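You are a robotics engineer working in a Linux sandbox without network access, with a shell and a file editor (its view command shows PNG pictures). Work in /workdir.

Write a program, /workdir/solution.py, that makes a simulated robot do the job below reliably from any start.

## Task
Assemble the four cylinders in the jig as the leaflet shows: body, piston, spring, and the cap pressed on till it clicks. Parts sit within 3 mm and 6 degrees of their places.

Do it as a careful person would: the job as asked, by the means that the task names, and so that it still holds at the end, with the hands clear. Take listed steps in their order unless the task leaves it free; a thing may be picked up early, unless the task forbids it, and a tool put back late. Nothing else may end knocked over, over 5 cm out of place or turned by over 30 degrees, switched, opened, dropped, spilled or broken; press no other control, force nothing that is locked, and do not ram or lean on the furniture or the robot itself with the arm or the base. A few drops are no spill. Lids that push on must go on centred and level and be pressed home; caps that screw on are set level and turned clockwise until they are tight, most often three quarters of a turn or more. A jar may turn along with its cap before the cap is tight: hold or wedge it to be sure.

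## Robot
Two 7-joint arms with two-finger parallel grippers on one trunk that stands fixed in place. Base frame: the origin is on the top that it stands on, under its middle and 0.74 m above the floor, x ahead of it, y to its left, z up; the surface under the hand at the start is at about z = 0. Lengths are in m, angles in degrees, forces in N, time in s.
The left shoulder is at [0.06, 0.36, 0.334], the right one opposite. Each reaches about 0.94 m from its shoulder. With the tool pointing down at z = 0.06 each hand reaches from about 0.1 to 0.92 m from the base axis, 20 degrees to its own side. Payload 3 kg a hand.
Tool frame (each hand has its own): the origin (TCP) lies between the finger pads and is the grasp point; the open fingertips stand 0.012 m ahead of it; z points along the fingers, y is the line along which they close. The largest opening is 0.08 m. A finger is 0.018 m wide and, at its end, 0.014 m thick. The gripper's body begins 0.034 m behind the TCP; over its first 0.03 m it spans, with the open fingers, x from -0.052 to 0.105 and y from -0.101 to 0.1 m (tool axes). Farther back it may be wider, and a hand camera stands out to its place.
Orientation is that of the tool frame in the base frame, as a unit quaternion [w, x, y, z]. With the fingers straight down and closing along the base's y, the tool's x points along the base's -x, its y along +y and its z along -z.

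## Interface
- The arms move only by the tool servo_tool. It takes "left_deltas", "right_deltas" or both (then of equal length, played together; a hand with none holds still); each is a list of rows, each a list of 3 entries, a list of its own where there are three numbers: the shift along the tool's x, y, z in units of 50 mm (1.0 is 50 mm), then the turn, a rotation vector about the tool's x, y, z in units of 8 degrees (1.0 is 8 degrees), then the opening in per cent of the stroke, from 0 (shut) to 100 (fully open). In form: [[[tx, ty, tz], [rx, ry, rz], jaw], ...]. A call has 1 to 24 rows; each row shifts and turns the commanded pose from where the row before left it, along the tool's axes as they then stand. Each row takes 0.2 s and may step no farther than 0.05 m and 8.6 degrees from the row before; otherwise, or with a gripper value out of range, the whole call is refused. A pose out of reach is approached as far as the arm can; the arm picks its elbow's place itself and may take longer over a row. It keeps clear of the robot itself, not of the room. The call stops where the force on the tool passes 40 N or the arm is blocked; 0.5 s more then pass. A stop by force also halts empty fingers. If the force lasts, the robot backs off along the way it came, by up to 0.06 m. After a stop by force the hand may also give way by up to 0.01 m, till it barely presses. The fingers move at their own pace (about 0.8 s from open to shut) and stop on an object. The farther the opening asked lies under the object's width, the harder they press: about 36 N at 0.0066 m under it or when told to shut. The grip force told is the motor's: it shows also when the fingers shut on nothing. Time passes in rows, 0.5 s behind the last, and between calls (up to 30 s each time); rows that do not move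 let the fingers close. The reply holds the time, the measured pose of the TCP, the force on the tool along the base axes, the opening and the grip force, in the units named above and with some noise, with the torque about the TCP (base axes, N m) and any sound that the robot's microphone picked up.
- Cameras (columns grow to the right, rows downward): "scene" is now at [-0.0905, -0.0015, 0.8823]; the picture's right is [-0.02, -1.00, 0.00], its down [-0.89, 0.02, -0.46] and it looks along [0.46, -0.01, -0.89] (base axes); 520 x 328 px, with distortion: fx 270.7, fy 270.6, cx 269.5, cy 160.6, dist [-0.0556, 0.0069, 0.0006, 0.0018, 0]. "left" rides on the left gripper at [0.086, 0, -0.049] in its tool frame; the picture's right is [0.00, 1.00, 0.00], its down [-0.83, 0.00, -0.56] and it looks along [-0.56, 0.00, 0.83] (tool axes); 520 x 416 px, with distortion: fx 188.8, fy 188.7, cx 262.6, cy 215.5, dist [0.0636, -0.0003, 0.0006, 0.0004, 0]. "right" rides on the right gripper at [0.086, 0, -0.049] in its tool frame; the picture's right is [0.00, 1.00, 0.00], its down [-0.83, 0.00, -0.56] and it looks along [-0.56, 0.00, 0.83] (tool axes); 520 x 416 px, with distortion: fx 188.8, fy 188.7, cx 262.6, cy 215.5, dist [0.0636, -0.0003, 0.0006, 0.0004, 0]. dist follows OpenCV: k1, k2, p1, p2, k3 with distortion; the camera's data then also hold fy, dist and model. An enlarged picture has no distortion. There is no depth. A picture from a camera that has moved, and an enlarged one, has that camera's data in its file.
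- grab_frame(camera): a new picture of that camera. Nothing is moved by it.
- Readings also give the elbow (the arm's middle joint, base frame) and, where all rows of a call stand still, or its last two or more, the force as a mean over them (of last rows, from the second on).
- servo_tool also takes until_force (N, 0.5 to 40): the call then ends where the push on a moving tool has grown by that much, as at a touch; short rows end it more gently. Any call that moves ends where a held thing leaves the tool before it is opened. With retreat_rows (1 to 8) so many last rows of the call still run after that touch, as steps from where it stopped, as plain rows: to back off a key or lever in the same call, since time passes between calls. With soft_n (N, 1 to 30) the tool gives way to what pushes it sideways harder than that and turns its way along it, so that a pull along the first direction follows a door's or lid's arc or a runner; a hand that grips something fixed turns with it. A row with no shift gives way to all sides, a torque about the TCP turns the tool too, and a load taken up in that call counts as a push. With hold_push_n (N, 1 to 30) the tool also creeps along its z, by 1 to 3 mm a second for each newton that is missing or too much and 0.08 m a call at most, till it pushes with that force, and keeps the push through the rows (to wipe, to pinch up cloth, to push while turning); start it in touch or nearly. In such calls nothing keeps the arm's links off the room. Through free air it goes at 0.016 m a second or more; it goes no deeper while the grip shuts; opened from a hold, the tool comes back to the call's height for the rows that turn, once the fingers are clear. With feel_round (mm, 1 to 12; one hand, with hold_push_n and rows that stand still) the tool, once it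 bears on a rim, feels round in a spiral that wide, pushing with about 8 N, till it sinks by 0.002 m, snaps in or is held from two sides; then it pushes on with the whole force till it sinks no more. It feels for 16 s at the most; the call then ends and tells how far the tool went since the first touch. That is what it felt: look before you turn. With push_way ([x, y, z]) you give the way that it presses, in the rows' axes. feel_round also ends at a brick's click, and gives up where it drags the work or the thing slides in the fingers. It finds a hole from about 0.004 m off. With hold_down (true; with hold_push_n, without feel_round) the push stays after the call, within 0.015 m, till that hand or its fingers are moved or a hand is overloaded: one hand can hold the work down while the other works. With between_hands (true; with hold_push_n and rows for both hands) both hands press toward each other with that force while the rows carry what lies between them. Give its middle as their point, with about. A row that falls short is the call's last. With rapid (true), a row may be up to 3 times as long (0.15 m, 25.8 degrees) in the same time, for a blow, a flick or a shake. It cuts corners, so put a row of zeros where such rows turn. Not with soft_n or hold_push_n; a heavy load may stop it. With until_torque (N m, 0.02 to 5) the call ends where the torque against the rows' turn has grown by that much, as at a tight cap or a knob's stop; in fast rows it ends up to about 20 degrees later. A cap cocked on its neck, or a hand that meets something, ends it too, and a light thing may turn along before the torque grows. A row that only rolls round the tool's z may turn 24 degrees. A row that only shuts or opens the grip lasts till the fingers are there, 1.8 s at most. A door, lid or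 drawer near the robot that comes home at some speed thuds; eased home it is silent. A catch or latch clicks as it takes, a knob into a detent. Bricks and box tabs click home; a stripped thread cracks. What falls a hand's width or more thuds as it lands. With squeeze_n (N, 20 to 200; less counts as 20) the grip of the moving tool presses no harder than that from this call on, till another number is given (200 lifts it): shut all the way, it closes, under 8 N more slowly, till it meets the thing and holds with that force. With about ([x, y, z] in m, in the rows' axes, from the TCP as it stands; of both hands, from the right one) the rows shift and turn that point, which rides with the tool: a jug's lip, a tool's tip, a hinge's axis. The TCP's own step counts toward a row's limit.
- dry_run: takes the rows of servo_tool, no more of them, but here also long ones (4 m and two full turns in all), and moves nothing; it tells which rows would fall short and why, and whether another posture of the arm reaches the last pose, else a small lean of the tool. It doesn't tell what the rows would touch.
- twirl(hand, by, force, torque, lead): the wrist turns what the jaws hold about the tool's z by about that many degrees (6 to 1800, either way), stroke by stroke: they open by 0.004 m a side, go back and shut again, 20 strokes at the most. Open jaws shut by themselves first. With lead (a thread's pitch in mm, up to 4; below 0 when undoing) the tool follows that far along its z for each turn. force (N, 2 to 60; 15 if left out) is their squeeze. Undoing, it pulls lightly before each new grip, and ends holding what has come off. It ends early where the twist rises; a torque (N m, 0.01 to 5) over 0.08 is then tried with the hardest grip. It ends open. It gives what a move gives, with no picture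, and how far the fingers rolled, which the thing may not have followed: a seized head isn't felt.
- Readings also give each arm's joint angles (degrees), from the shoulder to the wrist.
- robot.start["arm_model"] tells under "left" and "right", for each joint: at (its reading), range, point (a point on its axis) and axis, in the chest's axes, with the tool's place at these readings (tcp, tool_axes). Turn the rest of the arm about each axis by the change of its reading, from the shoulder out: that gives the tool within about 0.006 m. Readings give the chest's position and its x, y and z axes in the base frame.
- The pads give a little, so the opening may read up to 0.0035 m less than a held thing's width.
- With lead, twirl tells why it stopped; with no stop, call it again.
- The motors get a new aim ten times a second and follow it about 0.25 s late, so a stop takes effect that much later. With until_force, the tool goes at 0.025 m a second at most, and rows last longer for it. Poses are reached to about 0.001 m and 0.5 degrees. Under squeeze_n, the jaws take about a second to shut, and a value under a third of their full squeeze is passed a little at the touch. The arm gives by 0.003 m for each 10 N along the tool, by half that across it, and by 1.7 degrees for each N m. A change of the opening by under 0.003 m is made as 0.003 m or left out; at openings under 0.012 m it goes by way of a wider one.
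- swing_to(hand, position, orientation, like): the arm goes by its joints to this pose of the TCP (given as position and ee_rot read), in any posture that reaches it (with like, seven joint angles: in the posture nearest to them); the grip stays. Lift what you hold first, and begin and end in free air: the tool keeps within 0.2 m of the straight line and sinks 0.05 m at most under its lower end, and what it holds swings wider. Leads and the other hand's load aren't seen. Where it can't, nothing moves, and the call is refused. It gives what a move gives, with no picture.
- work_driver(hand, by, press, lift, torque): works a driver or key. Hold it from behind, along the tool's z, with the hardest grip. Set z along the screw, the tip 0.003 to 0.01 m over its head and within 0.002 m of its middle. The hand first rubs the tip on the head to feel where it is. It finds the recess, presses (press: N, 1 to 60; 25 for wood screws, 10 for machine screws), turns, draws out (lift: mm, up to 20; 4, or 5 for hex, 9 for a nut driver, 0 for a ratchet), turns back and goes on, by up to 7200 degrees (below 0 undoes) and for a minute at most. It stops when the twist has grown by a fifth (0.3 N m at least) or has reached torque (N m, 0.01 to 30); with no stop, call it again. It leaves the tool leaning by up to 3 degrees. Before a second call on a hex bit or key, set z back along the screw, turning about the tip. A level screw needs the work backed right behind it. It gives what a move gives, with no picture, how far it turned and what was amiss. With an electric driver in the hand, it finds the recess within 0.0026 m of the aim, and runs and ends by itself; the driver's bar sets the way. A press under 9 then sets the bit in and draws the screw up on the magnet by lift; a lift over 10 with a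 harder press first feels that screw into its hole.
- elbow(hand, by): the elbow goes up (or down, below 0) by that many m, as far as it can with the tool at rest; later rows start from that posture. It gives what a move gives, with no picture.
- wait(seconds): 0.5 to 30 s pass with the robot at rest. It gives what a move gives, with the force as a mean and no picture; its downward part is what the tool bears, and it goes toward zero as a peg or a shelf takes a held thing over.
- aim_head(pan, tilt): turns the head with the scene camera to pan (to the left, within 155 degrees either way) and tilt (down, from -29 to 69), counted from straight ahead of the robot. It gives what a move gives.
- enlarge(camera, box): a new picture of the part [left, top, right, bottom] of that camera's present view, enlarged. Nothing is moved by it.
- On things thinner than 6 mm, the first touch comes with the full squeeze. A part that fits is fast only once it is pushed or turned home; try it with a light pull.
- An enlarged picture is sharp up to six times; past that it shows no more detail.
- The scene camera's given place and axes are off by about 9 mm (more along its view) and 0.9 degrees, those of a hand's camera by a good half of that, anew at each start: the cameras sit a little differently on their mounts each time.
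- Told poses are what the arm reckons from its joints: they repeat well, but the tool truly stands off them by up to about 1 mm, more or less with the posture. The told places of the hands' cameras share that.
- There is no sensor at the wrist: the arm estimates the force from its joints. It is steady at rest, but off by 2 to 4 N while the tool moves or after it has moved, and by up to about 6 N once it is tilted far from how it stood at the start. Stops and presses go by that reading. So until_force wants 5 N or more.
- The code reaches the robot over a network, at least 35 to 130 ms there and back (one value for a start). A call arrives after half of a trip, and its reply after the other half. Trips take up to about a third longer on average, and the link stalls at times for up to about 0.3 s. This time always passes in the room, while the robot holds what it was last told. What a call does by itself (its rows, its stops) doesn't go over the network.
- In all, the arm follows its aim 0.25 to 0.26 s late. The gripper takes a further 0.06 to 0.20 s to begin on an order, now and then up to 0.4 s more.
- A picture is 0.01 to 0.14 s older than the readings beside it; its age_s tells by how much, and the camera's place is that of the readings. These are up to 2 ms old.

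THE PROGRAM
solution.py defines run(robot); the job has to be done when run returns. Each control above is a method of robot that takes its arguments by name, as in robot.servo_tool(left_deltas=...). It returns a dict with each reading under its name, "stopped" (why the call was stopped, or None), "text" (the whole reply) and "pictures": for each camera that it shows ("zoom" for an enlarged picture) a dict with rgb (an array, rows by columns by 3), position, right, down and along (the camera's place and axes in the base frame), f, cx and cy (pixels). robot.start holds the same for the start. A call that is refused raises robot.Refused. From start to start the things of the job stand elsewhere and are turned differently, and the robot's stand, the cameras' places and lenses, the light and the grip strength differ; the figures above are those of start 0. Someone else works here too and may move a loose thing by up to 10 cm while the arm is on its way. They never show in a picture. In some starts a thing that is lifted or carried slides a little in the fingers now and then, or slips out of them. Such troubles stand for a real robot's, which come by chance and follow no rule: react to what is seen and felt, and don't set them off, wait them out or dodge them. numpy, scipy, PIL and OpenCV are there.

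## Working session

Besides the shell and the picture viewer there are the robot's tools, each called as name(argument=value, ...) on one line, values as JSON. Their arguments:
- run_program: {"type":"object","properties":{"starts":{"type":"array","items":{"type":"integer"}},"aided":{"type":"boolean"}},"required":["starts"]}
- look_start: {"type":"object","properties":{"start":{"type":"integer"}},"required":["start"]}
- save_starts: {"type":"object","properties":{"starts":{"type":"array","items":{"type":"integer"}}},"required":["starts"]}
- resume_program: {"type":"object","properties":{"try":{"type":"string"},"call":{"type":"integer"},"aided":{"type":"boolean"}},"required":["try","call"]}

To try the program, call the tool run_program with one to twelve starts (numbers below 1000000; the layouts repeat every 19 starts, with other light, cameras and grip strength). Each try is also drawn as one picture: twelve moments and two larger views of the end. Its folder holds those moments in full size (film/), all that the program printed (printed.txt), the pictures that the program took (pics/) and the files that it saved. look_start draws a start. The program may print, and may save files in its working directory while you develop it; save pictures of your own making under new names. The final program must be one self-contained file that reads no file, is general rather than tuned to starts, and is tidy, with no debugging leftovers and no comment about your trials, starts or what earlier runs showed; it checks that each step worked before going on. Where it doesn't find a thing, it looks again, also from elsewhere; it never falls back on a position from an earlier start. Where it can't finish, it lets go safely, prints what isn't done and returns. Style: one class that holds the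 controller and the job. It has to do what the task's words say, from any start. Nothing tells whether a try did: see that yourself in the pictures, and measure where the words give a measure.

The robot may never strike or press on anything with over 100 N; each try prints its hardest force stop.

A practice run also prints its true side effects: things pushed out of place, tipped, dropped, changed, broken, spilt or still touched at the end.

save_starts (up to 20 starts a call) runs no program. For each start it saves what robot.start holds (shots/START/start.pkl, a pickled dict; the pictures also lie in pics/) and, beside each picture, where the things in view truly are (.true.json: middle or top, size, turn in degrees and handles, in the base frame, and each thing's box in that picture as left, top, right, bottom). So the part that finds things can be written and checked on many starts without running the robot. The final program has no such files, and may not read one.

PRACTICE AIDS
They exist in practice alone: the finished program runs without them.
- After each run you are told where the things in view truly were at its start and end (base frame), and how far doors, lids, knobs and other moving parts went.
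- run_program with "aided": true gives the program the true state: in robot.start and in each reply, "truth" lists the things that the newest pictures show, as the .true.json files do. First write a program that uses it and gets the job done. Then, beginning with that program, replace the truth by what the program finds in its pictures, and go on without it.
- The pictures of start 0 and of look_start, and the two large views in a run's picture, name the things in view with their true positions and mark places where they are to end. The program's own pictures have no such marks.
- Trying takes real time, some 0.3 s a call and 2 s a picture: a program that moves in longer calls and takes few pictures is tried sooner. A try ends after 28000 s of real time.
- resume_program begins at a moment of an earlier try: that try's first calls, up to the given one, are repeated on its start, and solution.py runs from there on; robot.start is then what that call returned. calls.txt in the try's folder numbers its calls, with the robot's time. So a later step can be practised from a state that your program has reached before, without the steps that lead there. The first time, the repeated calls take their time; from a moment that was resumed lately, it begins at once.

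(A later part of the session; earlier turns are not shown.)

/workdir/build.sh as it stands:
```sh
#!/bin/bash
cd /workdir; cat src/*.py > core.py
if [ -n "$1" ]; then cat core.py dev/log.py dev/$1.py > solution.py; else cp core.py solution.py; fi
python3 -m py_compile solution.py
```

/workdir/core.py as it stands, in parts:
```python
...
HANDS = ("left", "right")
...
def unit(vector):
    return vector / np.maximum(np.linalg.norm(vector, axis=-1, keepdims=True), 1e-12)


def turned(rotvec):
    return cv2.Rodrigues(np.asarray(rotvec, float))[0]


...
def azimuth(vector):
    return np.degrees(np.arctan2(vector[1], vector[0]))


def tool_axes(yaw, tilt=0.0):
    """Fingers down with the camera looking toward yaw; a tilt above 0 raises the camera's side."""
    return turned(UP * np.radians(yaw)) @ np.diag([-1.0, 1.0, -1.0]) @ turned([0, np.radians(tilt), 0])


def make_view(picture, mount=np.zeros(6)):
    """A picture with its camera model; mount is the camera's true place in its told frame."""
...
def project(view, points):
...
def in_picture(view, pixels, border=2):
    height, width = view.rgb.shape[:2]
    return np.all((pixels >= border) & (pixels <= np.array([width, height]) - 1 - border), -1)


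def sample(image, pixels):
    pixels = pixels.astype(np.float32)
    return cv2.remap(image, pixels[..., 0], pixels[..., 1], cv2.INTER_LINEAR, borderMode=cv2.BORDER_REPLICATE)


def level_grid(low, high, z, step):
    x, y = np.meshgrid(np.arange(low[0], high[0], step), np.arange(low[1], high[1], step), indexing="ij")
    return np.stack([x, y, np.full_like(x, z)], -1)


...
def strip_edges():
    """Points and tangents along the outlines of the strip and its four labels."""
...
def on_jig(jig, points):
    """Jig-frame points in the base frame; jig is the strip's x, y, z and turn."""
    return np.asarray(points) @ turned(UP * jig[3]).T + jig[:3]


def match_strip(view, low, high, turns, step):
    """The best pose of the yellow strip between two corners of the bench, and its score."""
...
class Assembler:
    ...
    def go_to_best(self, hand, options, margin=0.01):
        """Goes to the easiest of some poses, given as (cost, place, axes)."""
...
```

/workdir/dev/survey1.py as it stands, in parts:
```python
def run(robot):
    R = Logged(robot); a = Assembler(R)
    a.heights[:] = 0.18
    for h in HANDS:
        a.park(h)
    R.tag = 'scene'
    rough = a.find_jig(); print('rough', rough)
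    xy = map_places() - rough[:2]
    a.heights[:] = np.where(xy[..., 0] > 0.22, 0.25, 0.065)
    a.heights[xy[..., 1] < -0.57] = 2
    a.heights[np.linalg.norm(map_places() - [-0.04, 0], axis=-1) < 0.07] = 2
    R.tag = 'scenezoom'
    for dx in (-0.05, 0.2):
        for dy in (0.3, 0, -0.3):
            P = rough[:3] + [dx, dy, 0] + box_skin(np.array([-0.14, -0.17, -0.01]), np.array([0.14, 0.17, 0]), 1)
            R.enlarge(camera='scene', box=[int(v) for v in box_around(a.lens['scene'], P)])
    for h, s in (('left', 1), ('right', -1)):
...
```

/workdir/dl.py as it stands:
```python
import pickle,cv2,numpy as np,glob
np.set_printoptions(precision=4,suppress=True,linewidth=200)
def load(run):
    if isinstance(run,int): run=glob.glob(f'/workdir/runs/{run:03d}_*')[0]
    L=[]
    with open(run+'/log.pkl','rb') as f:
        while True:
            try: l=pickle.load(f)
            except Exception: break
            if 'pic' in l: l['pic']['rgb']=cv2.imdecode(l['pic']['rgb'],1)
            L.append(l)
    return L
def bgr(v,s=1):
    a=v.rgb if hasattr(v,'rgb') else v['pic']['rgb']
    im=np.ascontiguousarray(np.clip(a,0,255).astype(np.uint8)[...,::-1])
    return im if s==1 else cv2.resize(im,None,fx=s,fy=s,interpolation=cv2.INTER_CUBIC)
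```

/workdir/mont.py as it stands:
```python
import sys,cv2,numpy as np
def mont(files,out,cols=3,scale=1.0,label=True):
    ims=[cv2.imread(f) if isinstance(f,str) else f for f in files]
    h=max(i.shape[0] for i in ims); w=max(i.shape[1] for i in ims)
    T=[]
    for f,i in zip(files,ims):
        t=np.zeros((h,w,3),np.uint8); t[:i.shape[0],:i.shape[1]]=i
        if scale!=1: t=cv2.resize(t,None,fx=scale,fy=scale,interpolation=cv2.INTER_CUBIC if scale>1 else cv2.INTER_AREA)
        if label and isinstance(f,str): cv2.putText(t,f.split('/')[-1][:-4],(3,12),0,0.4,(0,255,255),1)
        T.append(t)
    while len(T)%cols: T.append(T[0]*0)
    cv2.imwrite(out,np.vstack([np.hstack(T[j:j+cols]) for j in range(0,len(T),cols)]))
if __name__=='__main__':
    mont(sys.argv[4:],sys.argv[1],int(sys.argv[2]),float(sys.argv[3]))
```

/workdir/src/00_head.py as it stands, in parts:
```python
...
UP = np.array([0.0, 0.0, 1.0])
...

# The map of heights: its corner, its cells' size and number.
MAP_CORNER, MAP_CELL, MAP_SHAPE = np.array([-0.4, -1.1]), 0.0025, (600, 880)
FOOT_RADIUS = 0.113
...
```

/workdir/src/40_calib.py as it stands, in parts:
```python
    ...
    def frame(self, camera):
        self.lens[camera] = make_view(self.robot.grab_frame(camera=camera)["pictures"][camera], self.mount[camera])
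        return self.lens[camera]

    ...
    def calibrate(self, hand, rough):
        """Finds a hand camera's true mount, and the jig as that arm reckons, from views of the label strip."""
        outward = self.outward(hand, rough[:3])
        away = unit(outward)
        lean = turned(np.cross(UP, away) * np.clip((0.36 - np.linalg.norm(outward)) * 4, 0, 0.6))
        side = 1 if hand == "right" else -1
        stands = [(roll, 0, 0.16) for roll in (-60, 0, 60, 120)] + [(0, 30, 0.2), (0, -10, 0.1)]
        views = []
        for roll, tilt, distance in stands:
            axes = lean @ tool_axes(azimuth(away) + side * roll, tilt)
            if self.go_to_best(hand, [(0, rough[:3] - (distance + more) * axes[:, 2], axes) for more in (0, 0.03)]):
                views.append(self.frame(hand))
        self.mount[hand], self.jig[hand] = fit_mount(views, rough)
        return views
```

run_program(starts=[0,2], aided=true)

```text
start 0: the program ran to its end; ended at 96 s after 75 calls; force stops 0; side effects: none; picture: runs/010_start0/film.png
truly, at the start (base frame, m): black cylinder body middle [0.368, 0.18, 0.041], turned -90.0 degrees; small silver piston middle [0.397, -0.223, 0.024], turned -91.0 degrees; return spring middle [0.39, 0.07, 0.007], turned 67.0 degrees; red cylinder body middle [0.431, 0.343, 0.017], turned -89.0 degrees; large black piston middle [0.277, -0.22, 0.024], turned -91.0 degrees; return spring middle [0.521, -0.101, 0.007], turned -16.0 degrees; silver cylinder body middle [0.287, 0.341, 0.017], turned -89.0 degrees; large black piston middle [0.457, -0.225, 0.024], turned -91.0 degrees; return spring middle [0.389, 0.241, 0.007], turned -171.0 degrees; black cylinder body middle [0.359, 0.342, 0.017], turned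 -89.0 degrees; small silver piston middle [0.337, -0.222, 0.024], turned -91.0 degrees; return spring middle [0.512, 0.03, 0.007], turned 144.0 degrees; blue end cap middle [0.219, -0.415, 0.01], turned -87.0 degrees; blue end cap middle [0.287, -0.412, 0.01], turned -87.0 degrees; blue end cap middle [0.355, -0.408, 0.01], turned -87.0 degrees; blue end cap middle [0.423, -0.405, 0.01], turned -87.0 degrees
truly, at the end (base frame, m): black cylinder body middle [0.368, 0.18, 0.041], turned -90.0 degrees; small silver piston middle [0.397, -0.223, 0.024], turned -91.0 degrees; return spring middle [0.39, 0.07, 0.007], turned 67.0 degrees; red cylinder body middle [0.431, 0.343, 0.017], turned -89.0 degrees; large black piston middle [0.277, -0.22, 0.024], turned -91.0 degrees; return spring middle [0.521, -0.101, 0.007], turned -16.0 degrees; silver cylinder body middle [0.287, 0.341, 0.017], turned -89.0 degrees; large black piston middle [0.457, -0.225, 0.024], turned -91.0 degrees; return spring middle [0.389, 0.241, 0.007], turned -171.0 degrees; black cylinder body middle [0.359, 0.342, 0.017], turned -89.0 degrees; small silver piston middle [0.337, -0.222, 0.024], turned -91.0 degrees; return spring middle [0.512, 0.03, 0.007], turned 144.0 degrees; blue end cap middle [0.219, -0.415, 0.01], turned -87.0 degrees; blue end cap middle [0.287, -0.412, 0.01], turned -87.0 degrees; blue end cap middle [0.355, -0.408, 0.01], turned -87.0 degrees; blue end cap middle [0.423, -0.405, 0.01], turned -87.0 degrees
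rough [ 0.278 -0.022  0.012  0.   ]
  #11 swing_to t=9.1 left p=[0.2775, -0.0218, 0.202] F=[0.4, -0.5, -0.4] op=0.08/0.0 q=[ 52.  -6.   8. 148.   1.  39.  59.] stop=None []
left mount [ 6.3607  0.2991 -4.889 ] [-0.3019 -1.9606  1.889 ] jig [260.6955 -20.0913  12.     -43.5099] 23 28.8 28.56087899208069
tile [0.218 0.098 0.   ] True [0.2624 0.0976 0.2411] [ 60. -16. -19. 148.  18.  73.  33.]
tile [0.218 0.338 0.   ] True [0.2622 0.3376 0.2417] [ 35. -38. -32. 162. -11.  86.  19.]
  #31 swing_to t=39.0 left p=[0.4661, 0.3421, 0.2601] F=[-0.6, 0.8, 0.6] op=0.08/0.1 q=[  6. -10.  -3. 139.   0.  66.   2.] stop=None []
tile [0.478 0.338 0.   ] True [0.4657 0.343  0.2604] [  6. -10.  -3. 139.  -0.  66.   3.]
tile [0.478 0.098 0.   ] True [0.478  0.1421 0.2614] [ 16.  -1.   9. 128.   7.  66.  22.]
spring [0.39  0.07  0.007] 90 True [0.3617 0.0272 0.1078] [ 30.  13.  19. 138. -20.  43. -22.]
spring [0.512 0.03  0.007] 0 False [0.3617 0.0272 0.1078] [ 30.  13.  19. 138. -20.  43. -22.]
spring [0.42  0.031 0.009] 0 True [ 0.3922 -0.0103  0.1096] [ 31.  20.  19. 128. -21.  48. -21.]
spring [0.389 0.241 0.007] 0 True [0.3796 0.1918 0.1071] [ 19.   2.  11. 155. -14.  36. -23.]
44 25 52.2 54.77595090866089
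  #47 swing_to t=60.1 right p=[0.2776, -0.022, 0.2015] F=[-0.6, 0.4, -0.5] op=0.08/0.1 q=[ 58. -12.  -1. 154.  -1.  38.  60.] stop=None []
right mount [-0.5085 -2.5161 -4.202 ] [-0.4875  1.27   -1.3527] jig [261.1989 -19.8024  12.      26.4311] 59 79.6 77.46737933158875
tile [ 0.218 -0.142  0.   ] True [ 0.2616 -0.1425  0.2417] [ 69. -24. -33. 153.   9.  74.  36.]
  #64 swing_to t=87.3 right p=[0.262, -0.3819, 0.2412] F=[-0.9, -1.6, 0.6] op=0.08/0.1 q=[ -3. -33.  -1. 163.  -3.  84.  -3.] stop=None []
tile [ 0.218 -0.382  0.   ] True [ 0.262  -0.3818  0.2412] [ -3. -33.  -1. 163.  -3.  84.  -2.]
tile [ 0.478 -0.382  0.   ] True [ 0.4658 -0.3777  0.2597] [ -2. -10.  -1. 139.  -0.  66.  -2.]
tile [ 0.478 -0.142  0.   ] True [ 0.4744 -0.1815  0.2609] [  9.  -4.  12. 132.   7.  66.  17.]
spring [ 0.521 -0.101  0.007] 0 False [ 0.4744 -0.1815  0.2609] [  9.  -4.  12. 132.   7.  66.  17.]
74 40 93.0 92.97119784355164

start 2: the program ran to its end; ended at 82 s after 66 calls; force stops 0; side effects: none; picture: runs/010_start2/film.png
truly, at the start (base frame, m): black cylinder body middle [0.368, -0.02, 0.041], turned -90.0 degrees; small silver piston middle [0.428, -0.44, 0.024], turned -89.0 degrees; red cylinder body middle [0.405, 0.117, 0.017], turned -91.0 degrees; large black piston middle [0.308, -0.442, 0.024], turned -89.0 degrees; silver cylinder body middle [0.261, 0.119, 0.017], turned -91.0 degrees; large black piston middle [0.488, -0.44, 0.024], turned -89.0 degrees; return spring middle [0.483, -0.168, 0.007], turned 33.0 degrees; black cylinder body middle [0.333, 0.118, 0.017], turned -91.0 degrees; small silver piston middle [0.368, -0.441, 0.024], turned -89.0 degrees; return spring middle [0.507, -0.661, 0.007], turned 70.0 degrees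; blue end cap middle [0.232, -0.559, 0.01], turned -98.0 degrees; blue end cap middle [0.299, -0.568, 0.01], turned -98.0 degrees; blue end cap middle [0.367, -0.577, 0.01], turned -98.0 degrees; blue end cap middle [0.434, -0.586, 0.01], turned -98.0 degrees; leaflet middle [0.648, -0.296, 0.133], turned -91.0 degrees; long green tray middle [0.398, -0.441, 0.005], turned -89.0 degrees
truly, at the end (base frame, m): black cylinder body middle [0.368, -0.02, 0.041], turned -90.0 degrees; small silver piston middle [0.428, -0.44, 0.024], turned -89.0 degrees; return spring middle [0.437, 0.095, 0.01], turned -91.0 degrees; red cylinder body middle [0.405, 0.117, 0.017], turned -91.0 degrees; large black piston middle [0.308, -0.442, 0.024], turned -89.0 degrees; silver cylinder body middle [0.261, 0.119, 0.017], turned -91.0 degrees; large black piston middle [0.488, -0.44, 0.024], turned -89.0 degrees; return spring middle [0.483, -0.168, 0.007], turned 33.0 degrees; black cylinder body middle [0.333, 0.118, 0.017], turned -91.0 degrees; small silver piston middle [0.368, -0.441, 0.024], turned -89.0 degrees; return spring middle [0.507, -0.661, 0.007], turned 70.0 degrees; blue end cap middle [0.232, -0.559, 0.01], turned -98.0 degrees; blue end cap middle [0.299, -0.568, 0.01], turned -98.0 degrees; blue end cap middle [0.367, -0.577, 0.01], turned -98.0 degrees; blue end cap middle [0.434, -0.586, 0.01], turned -98.0 degrees
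rough [ 0.257 -0.205  0.012  0.   ]
  #17 swing_to t=23.4 left p=[0.2575, -0.2047, 0.1725] F=[1.0, -2.2, -1.4] op=0.0799/0.1 q=[ 67.  20.   4. 116.  -2.  44. -59.] stop=None []
left mount [13.8012  0.5601  5.4415] [ 0.2208 -5.0366  9.2445] jig [ 257.2405 -223.0083   12.     -178.6862] 23 32.7 30.611937522888184
tile [ 0.197 -0.085  0.   ] True [ 0.2405 -0.0846  0.2413] [ 70.   6. -12. 126.  31.  72.  42.]
tile [0.197 0.155 0.   ] True [0.242  0.1546 0.2416] [ 58. -26. -23. 157.  12.  74.  34.]
tile [0.457 0.155 0.   ] True [0.4549 0.1923 0.2606] [ 51.  -8. -30. 136.   1.  65.  21.]
tile [ 0.457 -0.085  0.   ] False [0.4549 0.1923 0.2606] [ 51.  -8. -30. 136.   1.  65.  21.]
spring [0.437 0.095 0.01 ] 90 False [0.4549 0.1923 0.2606] [ 51.  -8. -30. 136.   1.  65.  21.]
spring [ 0.145 -0.023  0.007] 0 True [ 0.1613 -0.0923  0.1059] [ 82.  16.  -5. 134.   2.  46.  -1.]
spring [ 0.483 -0.168  0.007] 0 False [ 0.1613 -0.0923  0.1059] [ 82.  16.  -5. 134.   2.  46.  -1.]
38 23 43.5 46.3518123626709
  #42 swing_to t=53.9 right p=[0.3204, -0.1553, 0.1842] F=[-1.1, -0.7, 1.3] op=0.0799/0.1 q=[ 31.  -8.   7. 150.   1.  63.  59.] stop=None []
right mount [ 0.5676 -4.7324  1.4723] [-0.5089  0.1579 -0.5556] jig [ 260.7154 -219.2187   12.        3.0724] 52 69.9 67.17659664154053
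tile [ 0.197 -0.325  0.   ] True [ 0.3202 -0.3056  0.2411] [ 15. -21.  -7. 153.   3.  81.   8.]
tile [ 0.197 -0.565  0.   ] True [ 0.2416 -0.5648  0.2413] [ -7. -27. -28. 156. -29.  82. -17.]
tile [ 0.457 -0.565  0.   ] True [ 0.4541 -0.5279  0.2617] [  4.  -8. -24. 136.  -9.  66. -15.]
tile [ 0.457 -0.325  0.   ] True [ 0.4464 -0.3322  0.2608] [ 14. -14. -10. 142.  -1.  66.   5.]
spring [ 0.507 -0.661  0.007] 0 False [ 0.4464 -0.3322  0.2608] [ 14. -14. -10. 142.  -1.  66.   5.]
65 37 79.4 78.70484852790833
```

```bash
cd /workdir; cat > t3.py <<'EOF'
from dl import *
from core import *
from mont import mont
L=load('runs/010_start0')
ims=[]
for h in HANDS:
    V=[make_view(l['pic']) for l in L if l.get('tag')=='cal' and l['cam']==h]
    rough=np.array([0.278,-0.022,0.012,0])
    P,T=strip_edges()
    for v in V:
        sc,j=match_strip(v,rough[:2]-0.05,rough[:2]+0.05,np.radians(np.arange(-6,7,2)),0.0015); print(sc,j)
        im=bgr(v)
        for u in project(v,on_jig(j,P)): cv2.circle(im,tuple(int(round(t)) for t in u),0,(0,255,0),-1)
        ims.append(im)
mont(ims,'v/a.png',4,0.9)
EOF
python3 t3.py
```

```text
0.43230537 [ 0.2605 -0.02    0.012   0.    ]
0.4312276 [ 0.2605 -0.0215  0.012   0.    ]
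0.4208767 [ 0.2605 -0.0215  0.012   0.    ]
0.38706025 [ 0.262  -0.0215  0.012   0.    ]
0.39653486 [ 0.259 -0.02   0.012  0.   ]
0.47208446 [ 0.2605 -0.0215  0.012   0.    ]
0.45454195 [ 0.262 -0.023  0.012  0.   ]
0.4034485 [ 0.265 -0.02   0.012  0.   ]
0.39888695 [ 0.2635 -0.0155  0.012   0.    ]
0.41095012 [ 0.2605 -0.0155  0.012   0.    ]
0.42541033 [ 0.265  -0.0215  0.012   0.    ]
0.45135117 [ 0.265  -0.0185  0.012   0.    ]
```

View /workdir/v/a.png

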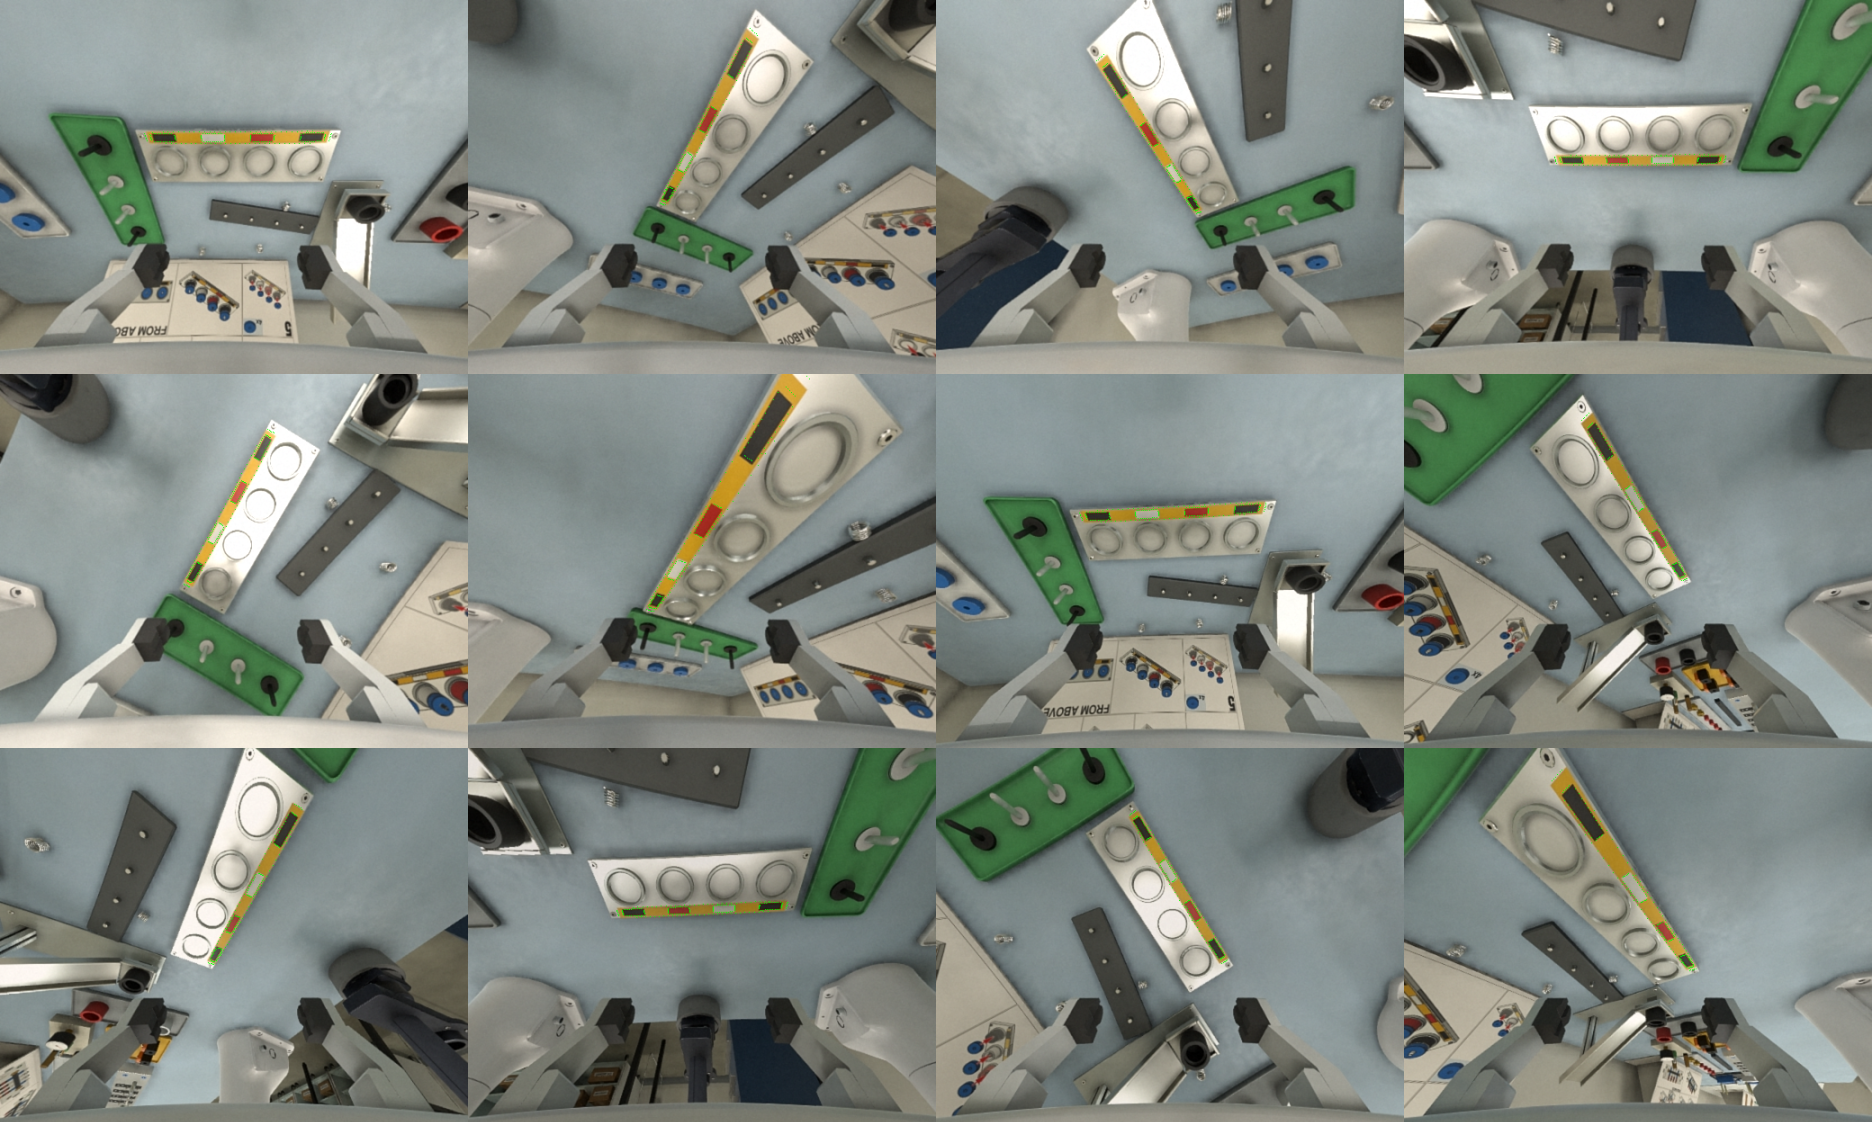

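```bash
cd /workdir; python3 - <<'EOF'
f=open('/workdir/src/40_calib.py').read()
i=f.index("        outward = self.outward(hand, rough[:3])"); j=f.index("        self.mount[hand], self.jig[hand] = fit_mount")
f=f[:i]+'''        side = 1 if hand == "right" else -1
        views = []
        for roll, tilt, distance, shift in CALIBRATION_STANDS:
            aim = on_jig(rough, [shift[0], side * shift[1], 0])
            outward = self.outward(hand, aim)
            lean = turned(np.cross(UP, unit(outward)) * np.clip((0.36 - np.linalg.norm(outward)) * 4, 0, 0.6))
            axes = lean @ tool_axes(azimuth(outward) + side * roll, tilt)
            if self.go_to_best(hand, [(more * 20, aim - (distance + more) * axes[:, 2], axes) for more in (0, 0.03)]):
                views.append(self.frame(hand))
'''+f[j:]
open('/workdir/src/40_calib.py','w').write(f)
f=open('/workdir/src/00_head.py').read()
f=f.replace("\n# The map of heights",'''
# Views of the label strip for calibrating a hand camera: roll, tilt, distance and shift of the aim.
CALIBRATION_STANDS = [(0, 30, 0.2, (0, -0.08)), (0, 20, 0.17, (0, 0.09)), (-60, 0, 0.14, (0.04, 0.05)),
                      (0, -10, 0.11, (0.04, 0)), (60, 0, 0.14, (0.02, -0.04)), (120, 0, 0.14, (0, 0.04))]

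# The map of heights''')
open('/workdir/src/00_head.py','w').write(f)
f=open('/workdir/dev/survey1.py').read()
f=f.replace("np.where(xy[..., 0] > 0.22, 0.25, 0.065)","np.where((xy[..., 0] > 0.27) & (abs(xy[..., 1] + 0.09) < 0.2), np.minimum(0.26, 0.06 + (xy[..., 0] - 0.27) * 1.5), 0.065)\n    a.heights[(xy[..., 0] > 0.14) & (abs(xy[..., 1] - 0.2) < 0.04)] = 0.12\n    a.heights[(xy[..., 0] > 0.27) & (xy[..., 1] > 0.45)] = 0.26")
open('/workdir/dev/survey1.py','w').write(f)
EOF
./build.sh survey1
```

```text
(no output)
```

run_program(starts=[0,1,2,3], aided=true)

```text
start 0: the program ran to its end; ended at 88 s after 70 calls; force stops 0; side effects: none; picture: runs/011_start0/film.png
truly, at the start (base frame, m): black cylinder body middle [0.368, 0.18, 0.041], turned -90.0 degrees; small silver piston middle [0.397, -0.223, 0.024], turned -91.0 degrees; return spring middle [0.39, 0.07, 0.007], turned 67.0 degrees; red cylinder body middle [0.431, 0.343, 0.017], turned -89.0 degrees; large black piston middle [0.277, -0.22, 0.024], turned -91.0 degrees; return spring middle [0.521, -0.101, 0.007], turned -16.0 degrees; silver cylinder body middle [0.287, 0.341, 0.017], turned -89.0 degrees; large black piston middle [0.457, -0.225, 0.024], turned -91.0 degrees; return spring middle [0.389, 0.241, 0.007], turned -171.0 degrees; black cylinder body middle [0.359, 0.342, 0.017], turned -89.0 degrees; small silver piston middle [0.337, -0.222, 0.024], turned -91.0 degrees; return spring middle [0.512, 0.03, 0.007], turned 144.0 degrees; blue end cap middle [0.219, -0.415, 0.01], turned -87.0 degrees; blue end cap middle [0.287, -0.412, 0.01], turned -87.0 degrees; blue end cap middle [0.355, -0.408, 0.01], turned -87.0 degrees; blue end cap middle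 [0.423, -0.405, 0.01], turned -87.0 degrees
truly, at the end (base frame, m): black cylinder body middle [0.368, 0.18, 0.041], turned -90.0 degrees; small silver piston middle [0.397, -0.223, 0.024], turned -91.0 degrees; return spring middle [0.39, 0.07, 0.007], turned 67.0 degrees; red cylinder body middle [0.431, 0.343, 0.017], turned -89.0 degrees; large black piston middle [0.277, -0.22, 0.024], turned -91.0 degrees; return spring middle [0.521, -0.101, 0.007], turned -16.0 degrees; silver cylinder body middle [0.287, 0.341, 0.017], turned -89.0 degrees; large black piston middle [0.457, -0.225, 0.024], turned -91.0 degrees; return spring middle [0.389, 0.241, 0.007], turned -171.0 degrees; black cylinder body middle [0.359, 0.342, 0.017], turned -89.0 degrees; small silver piston middle [0.337, -0.222, 0.024], turned -91.0 degrees; return spring middle [0.512, 0.03, 0.007], turned 144.0 degrees; blue end cap middle [0.219, -0.415, 0.01], turned -87.0 degrees; blue end cap middle [0.287, -0.412, 0.01], turned -87.0 degrees; blue end cap middle [0.355, -0.408, 0.01], turned -87.0 degrees; blue end cap middle [0.423, -0.405, 0.01], turned -87.0 degrees
rough [ 0.278 -0.022  0.012  0.   ]
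  #13 swing_to t=12.4 left p=[0.3021, -0.1646, 0.1718] F=[0.0, 1.6, -0.6] op=0.08/0.0 q=[ 62.  27.   4. 102.  -2.  70.   1.] stop=None []
left mount [ 1.4596 -1.2499 -5.4548] [-0.8112 -0.2295 -0.1489] jig [260.5751 -20.8316  12.       1.1224] 23 26.6 29.068299770355225
tile [0.218 0.098 0.   ] True [0.2619 0.0984 0.2409] [ 36. -15.   4. 148.  23.  75.  28.]
tile [0.218 0.338 0.   ] True [0.2619 0.3379 0.241 ] [ 17. -34. -14. 163.  -3.  84.   9.]
tile [0.478 0.338 0.   ] True [0.5485 0.3376 0.26  ] [ 17.   3. -15. 123.   1.  68.   2.]
tile [0.478 0.098 0.   ] True [0.5216 0.0974 0.2414] [ 30.  21.  -6. 102.  15.  89.  19.]
spring [0.39  0.07  0.007] 90 True [0.4429 0.0234 0.1084] [ 39.  21.   2. 124.  -1.  50.   0.]
spring [0.512 0.03  0.007] 0 False [0.4429 0.0234 0.1084] [ 39.  21.   2. 124.  -1.  50.   0.]
spring [0.42  0.031 0.009] 0 True [ 0.4719 -0.0162  0.1085] [ 40.  27.   3. 113.  -1.  54.   1.]
spring [0.389 0.241 0.007] 0 False [ 0.4719 -0.0162  0.1085] [ 40.  27.   3. 113.  -1.  54.   1.]
42 25 47.0 53.58606791496277
right mount [ 2.373  -2.8471 -3.9483] [-0.5786  0.3149  0.0124] jig [261.0022 -19.2886  12.      -1.3659] 55 68.5 75.71960043907166
tile [ 0.218 -0.142  0.   ] True [ 0.2619 -0.1415  0.2405] [ 21. -20.  15. 152.  24.  78.  22.]
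tile [ 0.218 -0.382  0.   ] True [ 0.2617 -0.3824  0.2422] [  2. -33.  -6. 163.  -4.  85.  -1.]
tile [ 0.478 -0.382  0.   ] True [ 0.5223 -0.3814  0.2412] [  3.  12.  -6. 114.  -0.  87.  -2.]
tile [ 0.478 -0.142  0.   ] True [ 0.5219 -0.142   0.2414] [ 16.  19.   5. 105.  10.  88.  18.]
spring [ 0.521 -0.101  0.007] 0 False [ 0.5219 -0.142   0.2414] [ 16.  19.   5. 105.  10.  88.  18.]
69 40 85.1 94.94510245323181

start 1: the program crashed; ended at 55 s after 39 calls; force stops 0; side effects: none; picture: runs/011_start1/film.png
truly, at the start (base frame, m): black cylinder body middle [0.368, 0.28, 0.041], turned -90.0 degrees; small silver piston middle [0.357, -0.155, 0.024], turned -89.0 degrees; red cylinder body middle [0.533, 0.422, 0.017], turned -74.0 degrees; large black piston middle [0.237, -0.157, 0.024], turned -89.0 degrees; return spring middle [0.515, 0.034, 0.007], turned 80.0 degrees; silver cylinder body middle [0.394, 0.382, 0.017], turned -74.0 degrees; large black piston middle [0.417, -0.154, 0.024], turned -89.0 degrees; black cylinder body middle [0.463, 0.402, 0.017], turned -74.0 degrees; small silver piston middle [0.297, -0.156, 0.024], turned -89.0 degrees; blue end cap middle [0.184, -0.272, 0.01], turned -92.0 degrees; blue end cap middle [0.252, -0.275, 0.01], turned -92.0 degrees; blue end cap middle [0.319, -0.278, 0.01], turned -92.0 degrees; blue end cap middle [0.387, -0.281, 0.01], turned -92.0 degrees; leaflet middle [0.649, 0.011, 0.133], turned -89.0 degrees; pressure gauge middle [0.473, 0.537, 0.027], turned -90.0 degrees; green air coupling middle [0.473, 0.593, 0.027], turned -90.0 degrees
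truly, at the end (base frame, m): black cylinder body middle [0.368, 0.28, 0.041], turned -90.0 degrees; small silver piston middle [0.357, -0.155, 0.024], turned -89.0 degrees; return spring middle [0.176, 0.005, 0.007], turned -19.0 degrees; red cylinder body middle [0.533, 0.422, 0.017], turned -74.0 degrees; large black piston middle [0.237, -0.157, 0.024], turned -89.0 degrees; return spring middle [0.515, 0.034, 0.007], turned 80.0 degrees; silver cylinder body middle [0.394, 0.382, 0.017], turned -74.0 degrees; large black piston middle [0.417, -0.154, 0.024], turned -89.0 degrees; return spring middle [0.136, -0.221, 0.007], turned -151.0 degrees; black cylinder body middle [0.463, 0.402, 0.017], turned -74.0 degrees; small silver piston middle [0.297, -0.156, 0.024], turned -89.0 degrees; return spring middle [0.395, -0.343, 0.007], turned 170.0 degrees; blue end cap middle [0.184, -0.272, 0.01], turned -92.0 degrees; blue end cap middle [0.252, -0.275, 0.01], turned -92.0 degrees; blue end cap middle [0.319, -0.278, 0.01], turned -92.0 degrees; blue end cap middle [0.387, -0.281, 0.01], turned -92.0 degrees
rough [0.269 0.083 0.012 0.   ]
  #13 swing_to t=14.8 left p=[0.298, -0.0571, 0.1718] F=[0.0, 0.6, 1.1] op=0.0799/0.1 q=[ 56.  13.   5. 125.  -1.  62.   1.] stop=None []
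left mount [-3.3246 -1.3559 10.2635] [-0.8136  0.4415  0.1758] jig [261.5981  79.9607  12.       5.538 ] 23 29.8 29.59164571762085
tile [0.209 0.203 0.   ] True [0.2528 0.2035 0.2413] [ 41. -28. -14. 159.  10.  78.  26.]
tile [0.209 0.443 0.   ] True [0.2518 0.4433 0.2423] [ 16. -38. -32. 162. -22.  88.   4.]
  #32 swing_to t=47.3 left p=[0.5394, 0.4433, 0.2595] F=[0.7, -0.7, 0.2] op=0.0799/0.1 q=[ -1.   3.  -8. 124.  -2.  68.  -8.] stop=None []
tile [0.469 0.443 0.   ] True [0.5394 0.4428 0.2617] [ -1.   2.  -8. 124.  -2.  68.  -8.]
tile [0.469 0.203 0.   ] True [0.5117 0.2029 0.2413] [  8.  14.   8. 112.   7.  87.  14.]
38 21 51.5 49.91051173210144
Traceback (most recent call last):
  File "solution.py", line 631, in run
    a.calibrate(h, rough)
    ~~~~~~~~~~~^^^^^^^^^^
  File "solution.py", line 566, in calibrate
    self.mount[hand], self.jig[hand] = fit_mount(views, rough)
                                       ~~~~~~~~~^^^^^^^^^^^^^^
  File "solution.py", line 252, in fit_mount
    raise Trouble("the jig's label strip was not seen often enough")
<run_path>.Trouble: the jig's label strip was not seen often enough

start 2: the program ran to its end; ended at 111 s after 74 calls; force stops 0; side effects: none; picture: runs/011_start2/film.png
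truly, at the start (base frame, m): black cylinder body middle [0.368, -0.02, 0.041], turned -90.0 degrees; small silver piston middle [0.428, -0.44, 0.024], turned -89.0 degrees; red cylinder body middle [0.405, 0.117, 0.017], turned -91.0 degrees; large black piston middle [0.308, -0.442, 0.024], turned -89.0 degrees; silver cylinder body middle [0.261, 0.119, 0.017], turned -91.0 degrees; large black piston middle [0.488, -0.44, 0.024], turned -89.0 degrees; return spring middle [0.483, -0.168, 0.007], turned 33.0 degrees; black cylinder body middle [0.333, 0.118, 0.017], turned -91.0 degrees; small silver piston middle [0.368, -0.441, 0.024], turned -89.0 degrees; return spring middle [0.507, -0.661, 0.007], turned 70.0 degrees; blue end cap middle [0.232, -0.559, 0.01], turned -98.0 degrees; blue end cap middle [0.299, -0.568, 0.01], turned -98.0 degrees; blue end cap middle [0.367, -0.577, 0.01], turned -98.0 degrees; blue end cap middle [0.434, -0.586, 0.01], turned -98.0 degrees; leaflet middle [0.648, -0.296, 0.133], turned -91.0 degrees; long green tray middle [0.398, -0.441, 0.005], turned -89.0 degrees
truly, at the end (base frame, m): black cylinder body middle [0.368, -0.02, 0.041], turned -90.0 degrees; small silver piston middle [0.428, -0.44, 0.024], turned -89.0 degrees; return spring middle [0.437, 0.095, 0.01], turned -91.0 degrees; red cylinder body middle [0.405, 0.117, 0.017], turned -91.0 degrees; large black piston middle [0.308, -0.442, 0.024], turned -89.0 degrees; return spring middle [0.145, -0.023, 0.007], turned -132.0 degrees; silver cylinder body middle [0.261, 0.119, 0.017], turned -91.0 degrees; large black piston middle [0.488, -0.44, 0.024], turned -89.0 degrees; return spring middle [0.483, -0.168, 0.007], turned 33.0 degrees; black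 cylinder body middle [0.333, 0.118, 0.017], turned -91.0 degrees; small silver piston middle [0.368, -0.441, 0.024], turned -89.0 degrees; return spring middle [0.507, -0.661, 0.007], turned 70.0 degrees; blue end cap middle [0.232, -0.559, 0.01], turned -98.0 degrees; blue end cap middle [0.299, -0.568, 0.01], turned -98.0 degrees; blue end cap middle [0.367, -0.577, 0.01], turned -98.0 degrees; blue end cap middle [0.434, -0.586, 0.01], turned -98.0 degrees
rough [ 0.257 -0.205  0.012  0.   ]
  #19 swing_to t=25.2 left p=[0.2771, -0.1646, 0.1515] F=[1.3, -1.1, 0.3] op=0.0799/0.1 q=[ 64.  18.   4. 124.  -2.  38. -59.] stop=None []
left mount [-0.7207 -1.6506  8.6851] [0.192  0.7943 0.5497] jig [ 260.5947 -220.0317   12.        4.2698] 23 29.7 29.899690628051758
tile [ 0.197 -0.085  0.   ] True [ 0.2417 -0.0849  0.2408] [ 58.   6.  -0. 126.  30.  71.  42.]
tile [0.197 0.155 0.   ] True [0.2402 0.1558 0.2415] [ 49. -25. -14. 157.  15.  75.  31.]
tile [0.457 0.155 0.   ] True [0.528  0.1546 0.2596] [ 40.   7. -19. 119.   8.  69.  18.]
tile [ 0.457 -0.085  0.   ] True [ 0.4998 -0.0852  0.2421] [ 46.  36. -10.  79.  25.  94.  32.]
spring [0.437 0.095 0.01 ] 90 False [ 0.4998 -0.0852  0.2421] [ 46.  36. -10.  79.  25.  94.  32.]
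spring [ 0.145 -0.023  0.007] 0 True [ 0.2041 -0.0623  0.1075] [ 69.  12.  -0. 139.  14.  41.  26.]
spring [ 0.483 -0.168  0.007] 0 True [ 0.4485 -0.206   0.1074] [ 58.  46.  -1.  81.  -9.  65. -34.]
42 23 55.0 55.57378649711609
  #46 swing_to t=65.4 right p=[0.3112, -0.0473, 0.1591] F=[0.3, 0.8, 1.8] op=0.0799/0.0 q=[ 42.   9.   9. 134.  -1.  68.   1.] stop=None []
right mount [-0.0227 -4.7643  1.6043] [-0.5025  0.1884 -0.4141] jig [ 260.854  -219.3369   12.        1.2089] 56 82.6 82.105313539505
tile [ 0.197 -0.325  0.   ] True [ 0.3208 -0.3042  0.2421] [ 22. -21. -14. 152.   1.  81.  10.]
  #62 swing_to t=96.1 right p=[0.2411, -0.5654, 0.2412] F=[-1.3, -0.5, 0.7] op=0.0799/0.0 q=[-37. -24.   1. 157. -19.  77. -27.] stop=None []
tile [ 0.197 -0.565  0.   ] True [ 0.2403 -0.565   0.2413] [-37. -24.   1. 157. -19.  77. -27.]
tile [ 0.457 -0.565  0.   ] True [ 0.5015 -0.5652  0.2403] [-28.  15.   8. 111. -13.  87. -15.]
tile [ 0.457 -0.325  0.   ] True [ 0.5015 -0.325   0.2418] [-14.  10.  18. 119.  -0.  86.   5.]
spring [ 0.507 -0.661  0.007] 0 True [ 0.5745 -0.6482  0.107 ] [-32.  31.   6. 108. -15.  54. -28.]
73 37 106.1 104.07628679275513

start 3: the program ran to its end; ended at 102 s after 73 calls; force stops 0; side effects: none; picture: runs/011_start3/film.png
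truly, at the start (base frame, m): black cylinder body middle [0.368, 0.18, 0.041], turned -90.0 degrees; small silver piston middle [0.318, -0.262, 0.024], turned -98.0 degrees; return spring middle [0.49, 0.386, 0.007], turned -73.0 degrees; red cylinder body middle [0.406, 0.308, 0.017], turned -96.0 degrees; large black piston middle [0.2, -0.244, 0.024], turned -98.0 degrees; silver cylinder body middle [0.263, 0.322, 0.017], turned -96.0 degrees; large black piston middle [0.378, -0.271, 0.024], turned -98.0 degrees; return spring middle [0.464, -0.088, 0.007], turned -82.0 degrees; black cylinder body middle [0.334, 0.315, 0.017], turned -96.0 degrees; small silver piston middle [0.259, -0.253, 0.024], turned -98.0 degrees; blue end cap middle [0.272, -0.403, 0.01], turned -93.0 degrees; blue end cap middle [0.34, -0.407, 0.01], turned -93.0 degrees; blue end cap middle [0.408, -0.411, 0.01], turned -93.0 degrees; blue end cap middle [0.476, -0.415, 0.01], turned -93.0 degrees; pressure gauge middle [0.473, 0.437, 0.027], turned -90.0 degrees; leaflet middle [0.642, -0.08, 0.133], turned -90.0 degrees
truly, at the end (base frame, m): black cylinder body middle [0.368, 0.18, 0.041], turned -90.0 degrees; small silver piston middle [0.318, -0.262, 0.024], turned -98.0 degrees; return spring middle [0.49, 0.386, 0.007], turned -73.0 degrees; red cylinder body middle [0.406, 0.308, 0.017], turned -96.0 degrees; large black piston middle [0.2, -0.244, 0.024], turned -98.0 degrees; return spring middle [0.144, -0.102, 0.007], turned -27.0 degrees; silver cylinder body middle [0.263, 0.322, 0.017], turned -96.0 degrees; large black piston middle [0.378, -0.271, 0.024], turned -98.0 degrees; return spring middle [0.464, -0.088, 0.007], turned -82.0 degrees; black cylinder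 body middle [0.334, 0.315, 0.017], turned -96.0 degrees; small silver piston middle [0.259, -0.253, 0.024], turned -98.0 degrees; return spring middle [0.148, -0.019, 0.007], turned -20.0 degrees; blue end cap middle [0.272, -0.403, 0.01], turned -93.0 degrees; blue end cap middle [0.34, -0.407, 0.01], turned -93.0 degrees; blue end cap middle [0.408, -0.411, 0.01], turned -93.0 degrees; blue end cap middle [0.476, -0.415, 0.01], turned -93.0 degrees
rough [ 0.266 -0.025  0.012  0.   ]
  #21 swing_to t=23.9 left p=[0.2657, -0.0651, 0.1517] F=[0.4, 0.1, 1.0] op=0.08/0.1 q=[  59.    5.    5.  143.   -0.   32. -120.] stop=None []
left mount [ 2.919  -5.382   6.1278] [-0.8025 -0.404   0.3521] jig [261.4237 -20.5194  12.       1.0267] 23 25.1 27.198282480239868
tile [0.206 0.095 0.   ] True [0.2494 0.0949 0.2414] [ 44. -16.  -2. 149.  22.  74.  31.]
tile [0.206 0.335 0.   ] True [0.2486 0.336  0.2401] [ 22. -37. -18. 165.  -5.  85.  13.]
tile [0.466 0.335 0.   ] True [0.5376 0.335  0.261 ] [ 24.   1. -21. 126.   1.  68.   2.]
tile [0.466 0.095 0.   ] True [0.5087 0.0944 0.2404] [ 36.  20. -11. 104.  17.  88.  18.]
spring [ 0.148 -0.019  0.007] 0 True [ 0.207  -0.0561  0.1075] [ 59.  12.   9. 140.  10.  41.  28.]
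spring [ 0.413 -0.02   0.009] 0 True [ 0.4847 -0.0217  0.1084] [ 44.  29.  -5. 112.  15.  53.  28.]
spring [0.49  0.386 0.007] 0 True [0.5431 0.3389 0.1059] [ 22.  18. -17. 132.  -5.  42. -32.]
42 24 53.6 54.57842469215393
right mount [ 3.728  -1.9021  3.2785] [-0.0901 -0.4971 -0.374 ] jig [260.7671 -19.5585  12.      -4.666 ] 55 75.2 76.12538933753967
tile [ 0.206 -0.145  0.   ] True [ 0.2495 -0.1448  0.2413] [ 27. -22.   9. 155.  23.  77.  23.]
tile [ 0.206 -0.385  0.   ] True [ 0.2492 -0.3854  0.2423] [  5. -36. -10. 164.  -7.  86.   1.]
tile [ 0.466 -0.385  0.   ] True [ 0.5108 -0.3846  0.2412] [  7.  11. -10. 117.  -0.  86.  -3.]
tile [ 0.466 -0.145  0.   ] True [ 0.5086 -0.1442  0.2404] [ 19.  16.   2. 109.  11.  87.  18.]
spring [ 0.144 -0.102  0.007] 0 True [ 0.207  -0.0698  0.1088] [ 39.  -4.  23. 161.  18.  36.  19.]
spring [ 0.464 -0.088  0.007] 0 True [ 0.4873 -0.0726  0.1072] [ 28.  22.   6. 123.  -3.  51.   2.]
72 40 97.7 98.47664618492126
```

```bash
cd /workdir; cat >> dl.py <<'EOF'
def views(L,tag,rigid=True):
    import core
    M={l['hand']:l['mount'] for l in L if l.get('note') and 'mount' in l}
    out=[]
    for l in L:
        if l.get('tag')==tag and 'pic' in l:
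            v=core.make_view(l['pic'],M.get(l['cam'],np.zeros(6))); v.l=l; out.append(v)
    return out
def jigs(L): return {l['hand']:l['jig'] for l in L if l.get('note') and 'jig' in l}
def ortho(v,low,high,z,step):
    import core
    g=core.level_grid(low,high,z,step); u=core.project(v,g)
    im=core.sample(v.rgb,u)*core.in_picture(v,u)[...,None]
    return np.ascontiguousarray(np.clip(im,0,255).astype(np.uint8)[::-1,::-1,::-1])
EOF
cat > t4.py <<'EOF'
from dl import *
from core import *
from mont import mont
L=load('runs/011_start0')
V=views(L,'survey')
mont([bgr(v) for v in V]+[bgr(v) for v in views(L,'tile')],'v/a.png',4,0.92)
EOF
python3 t4.py
```

```text
(no output)
```

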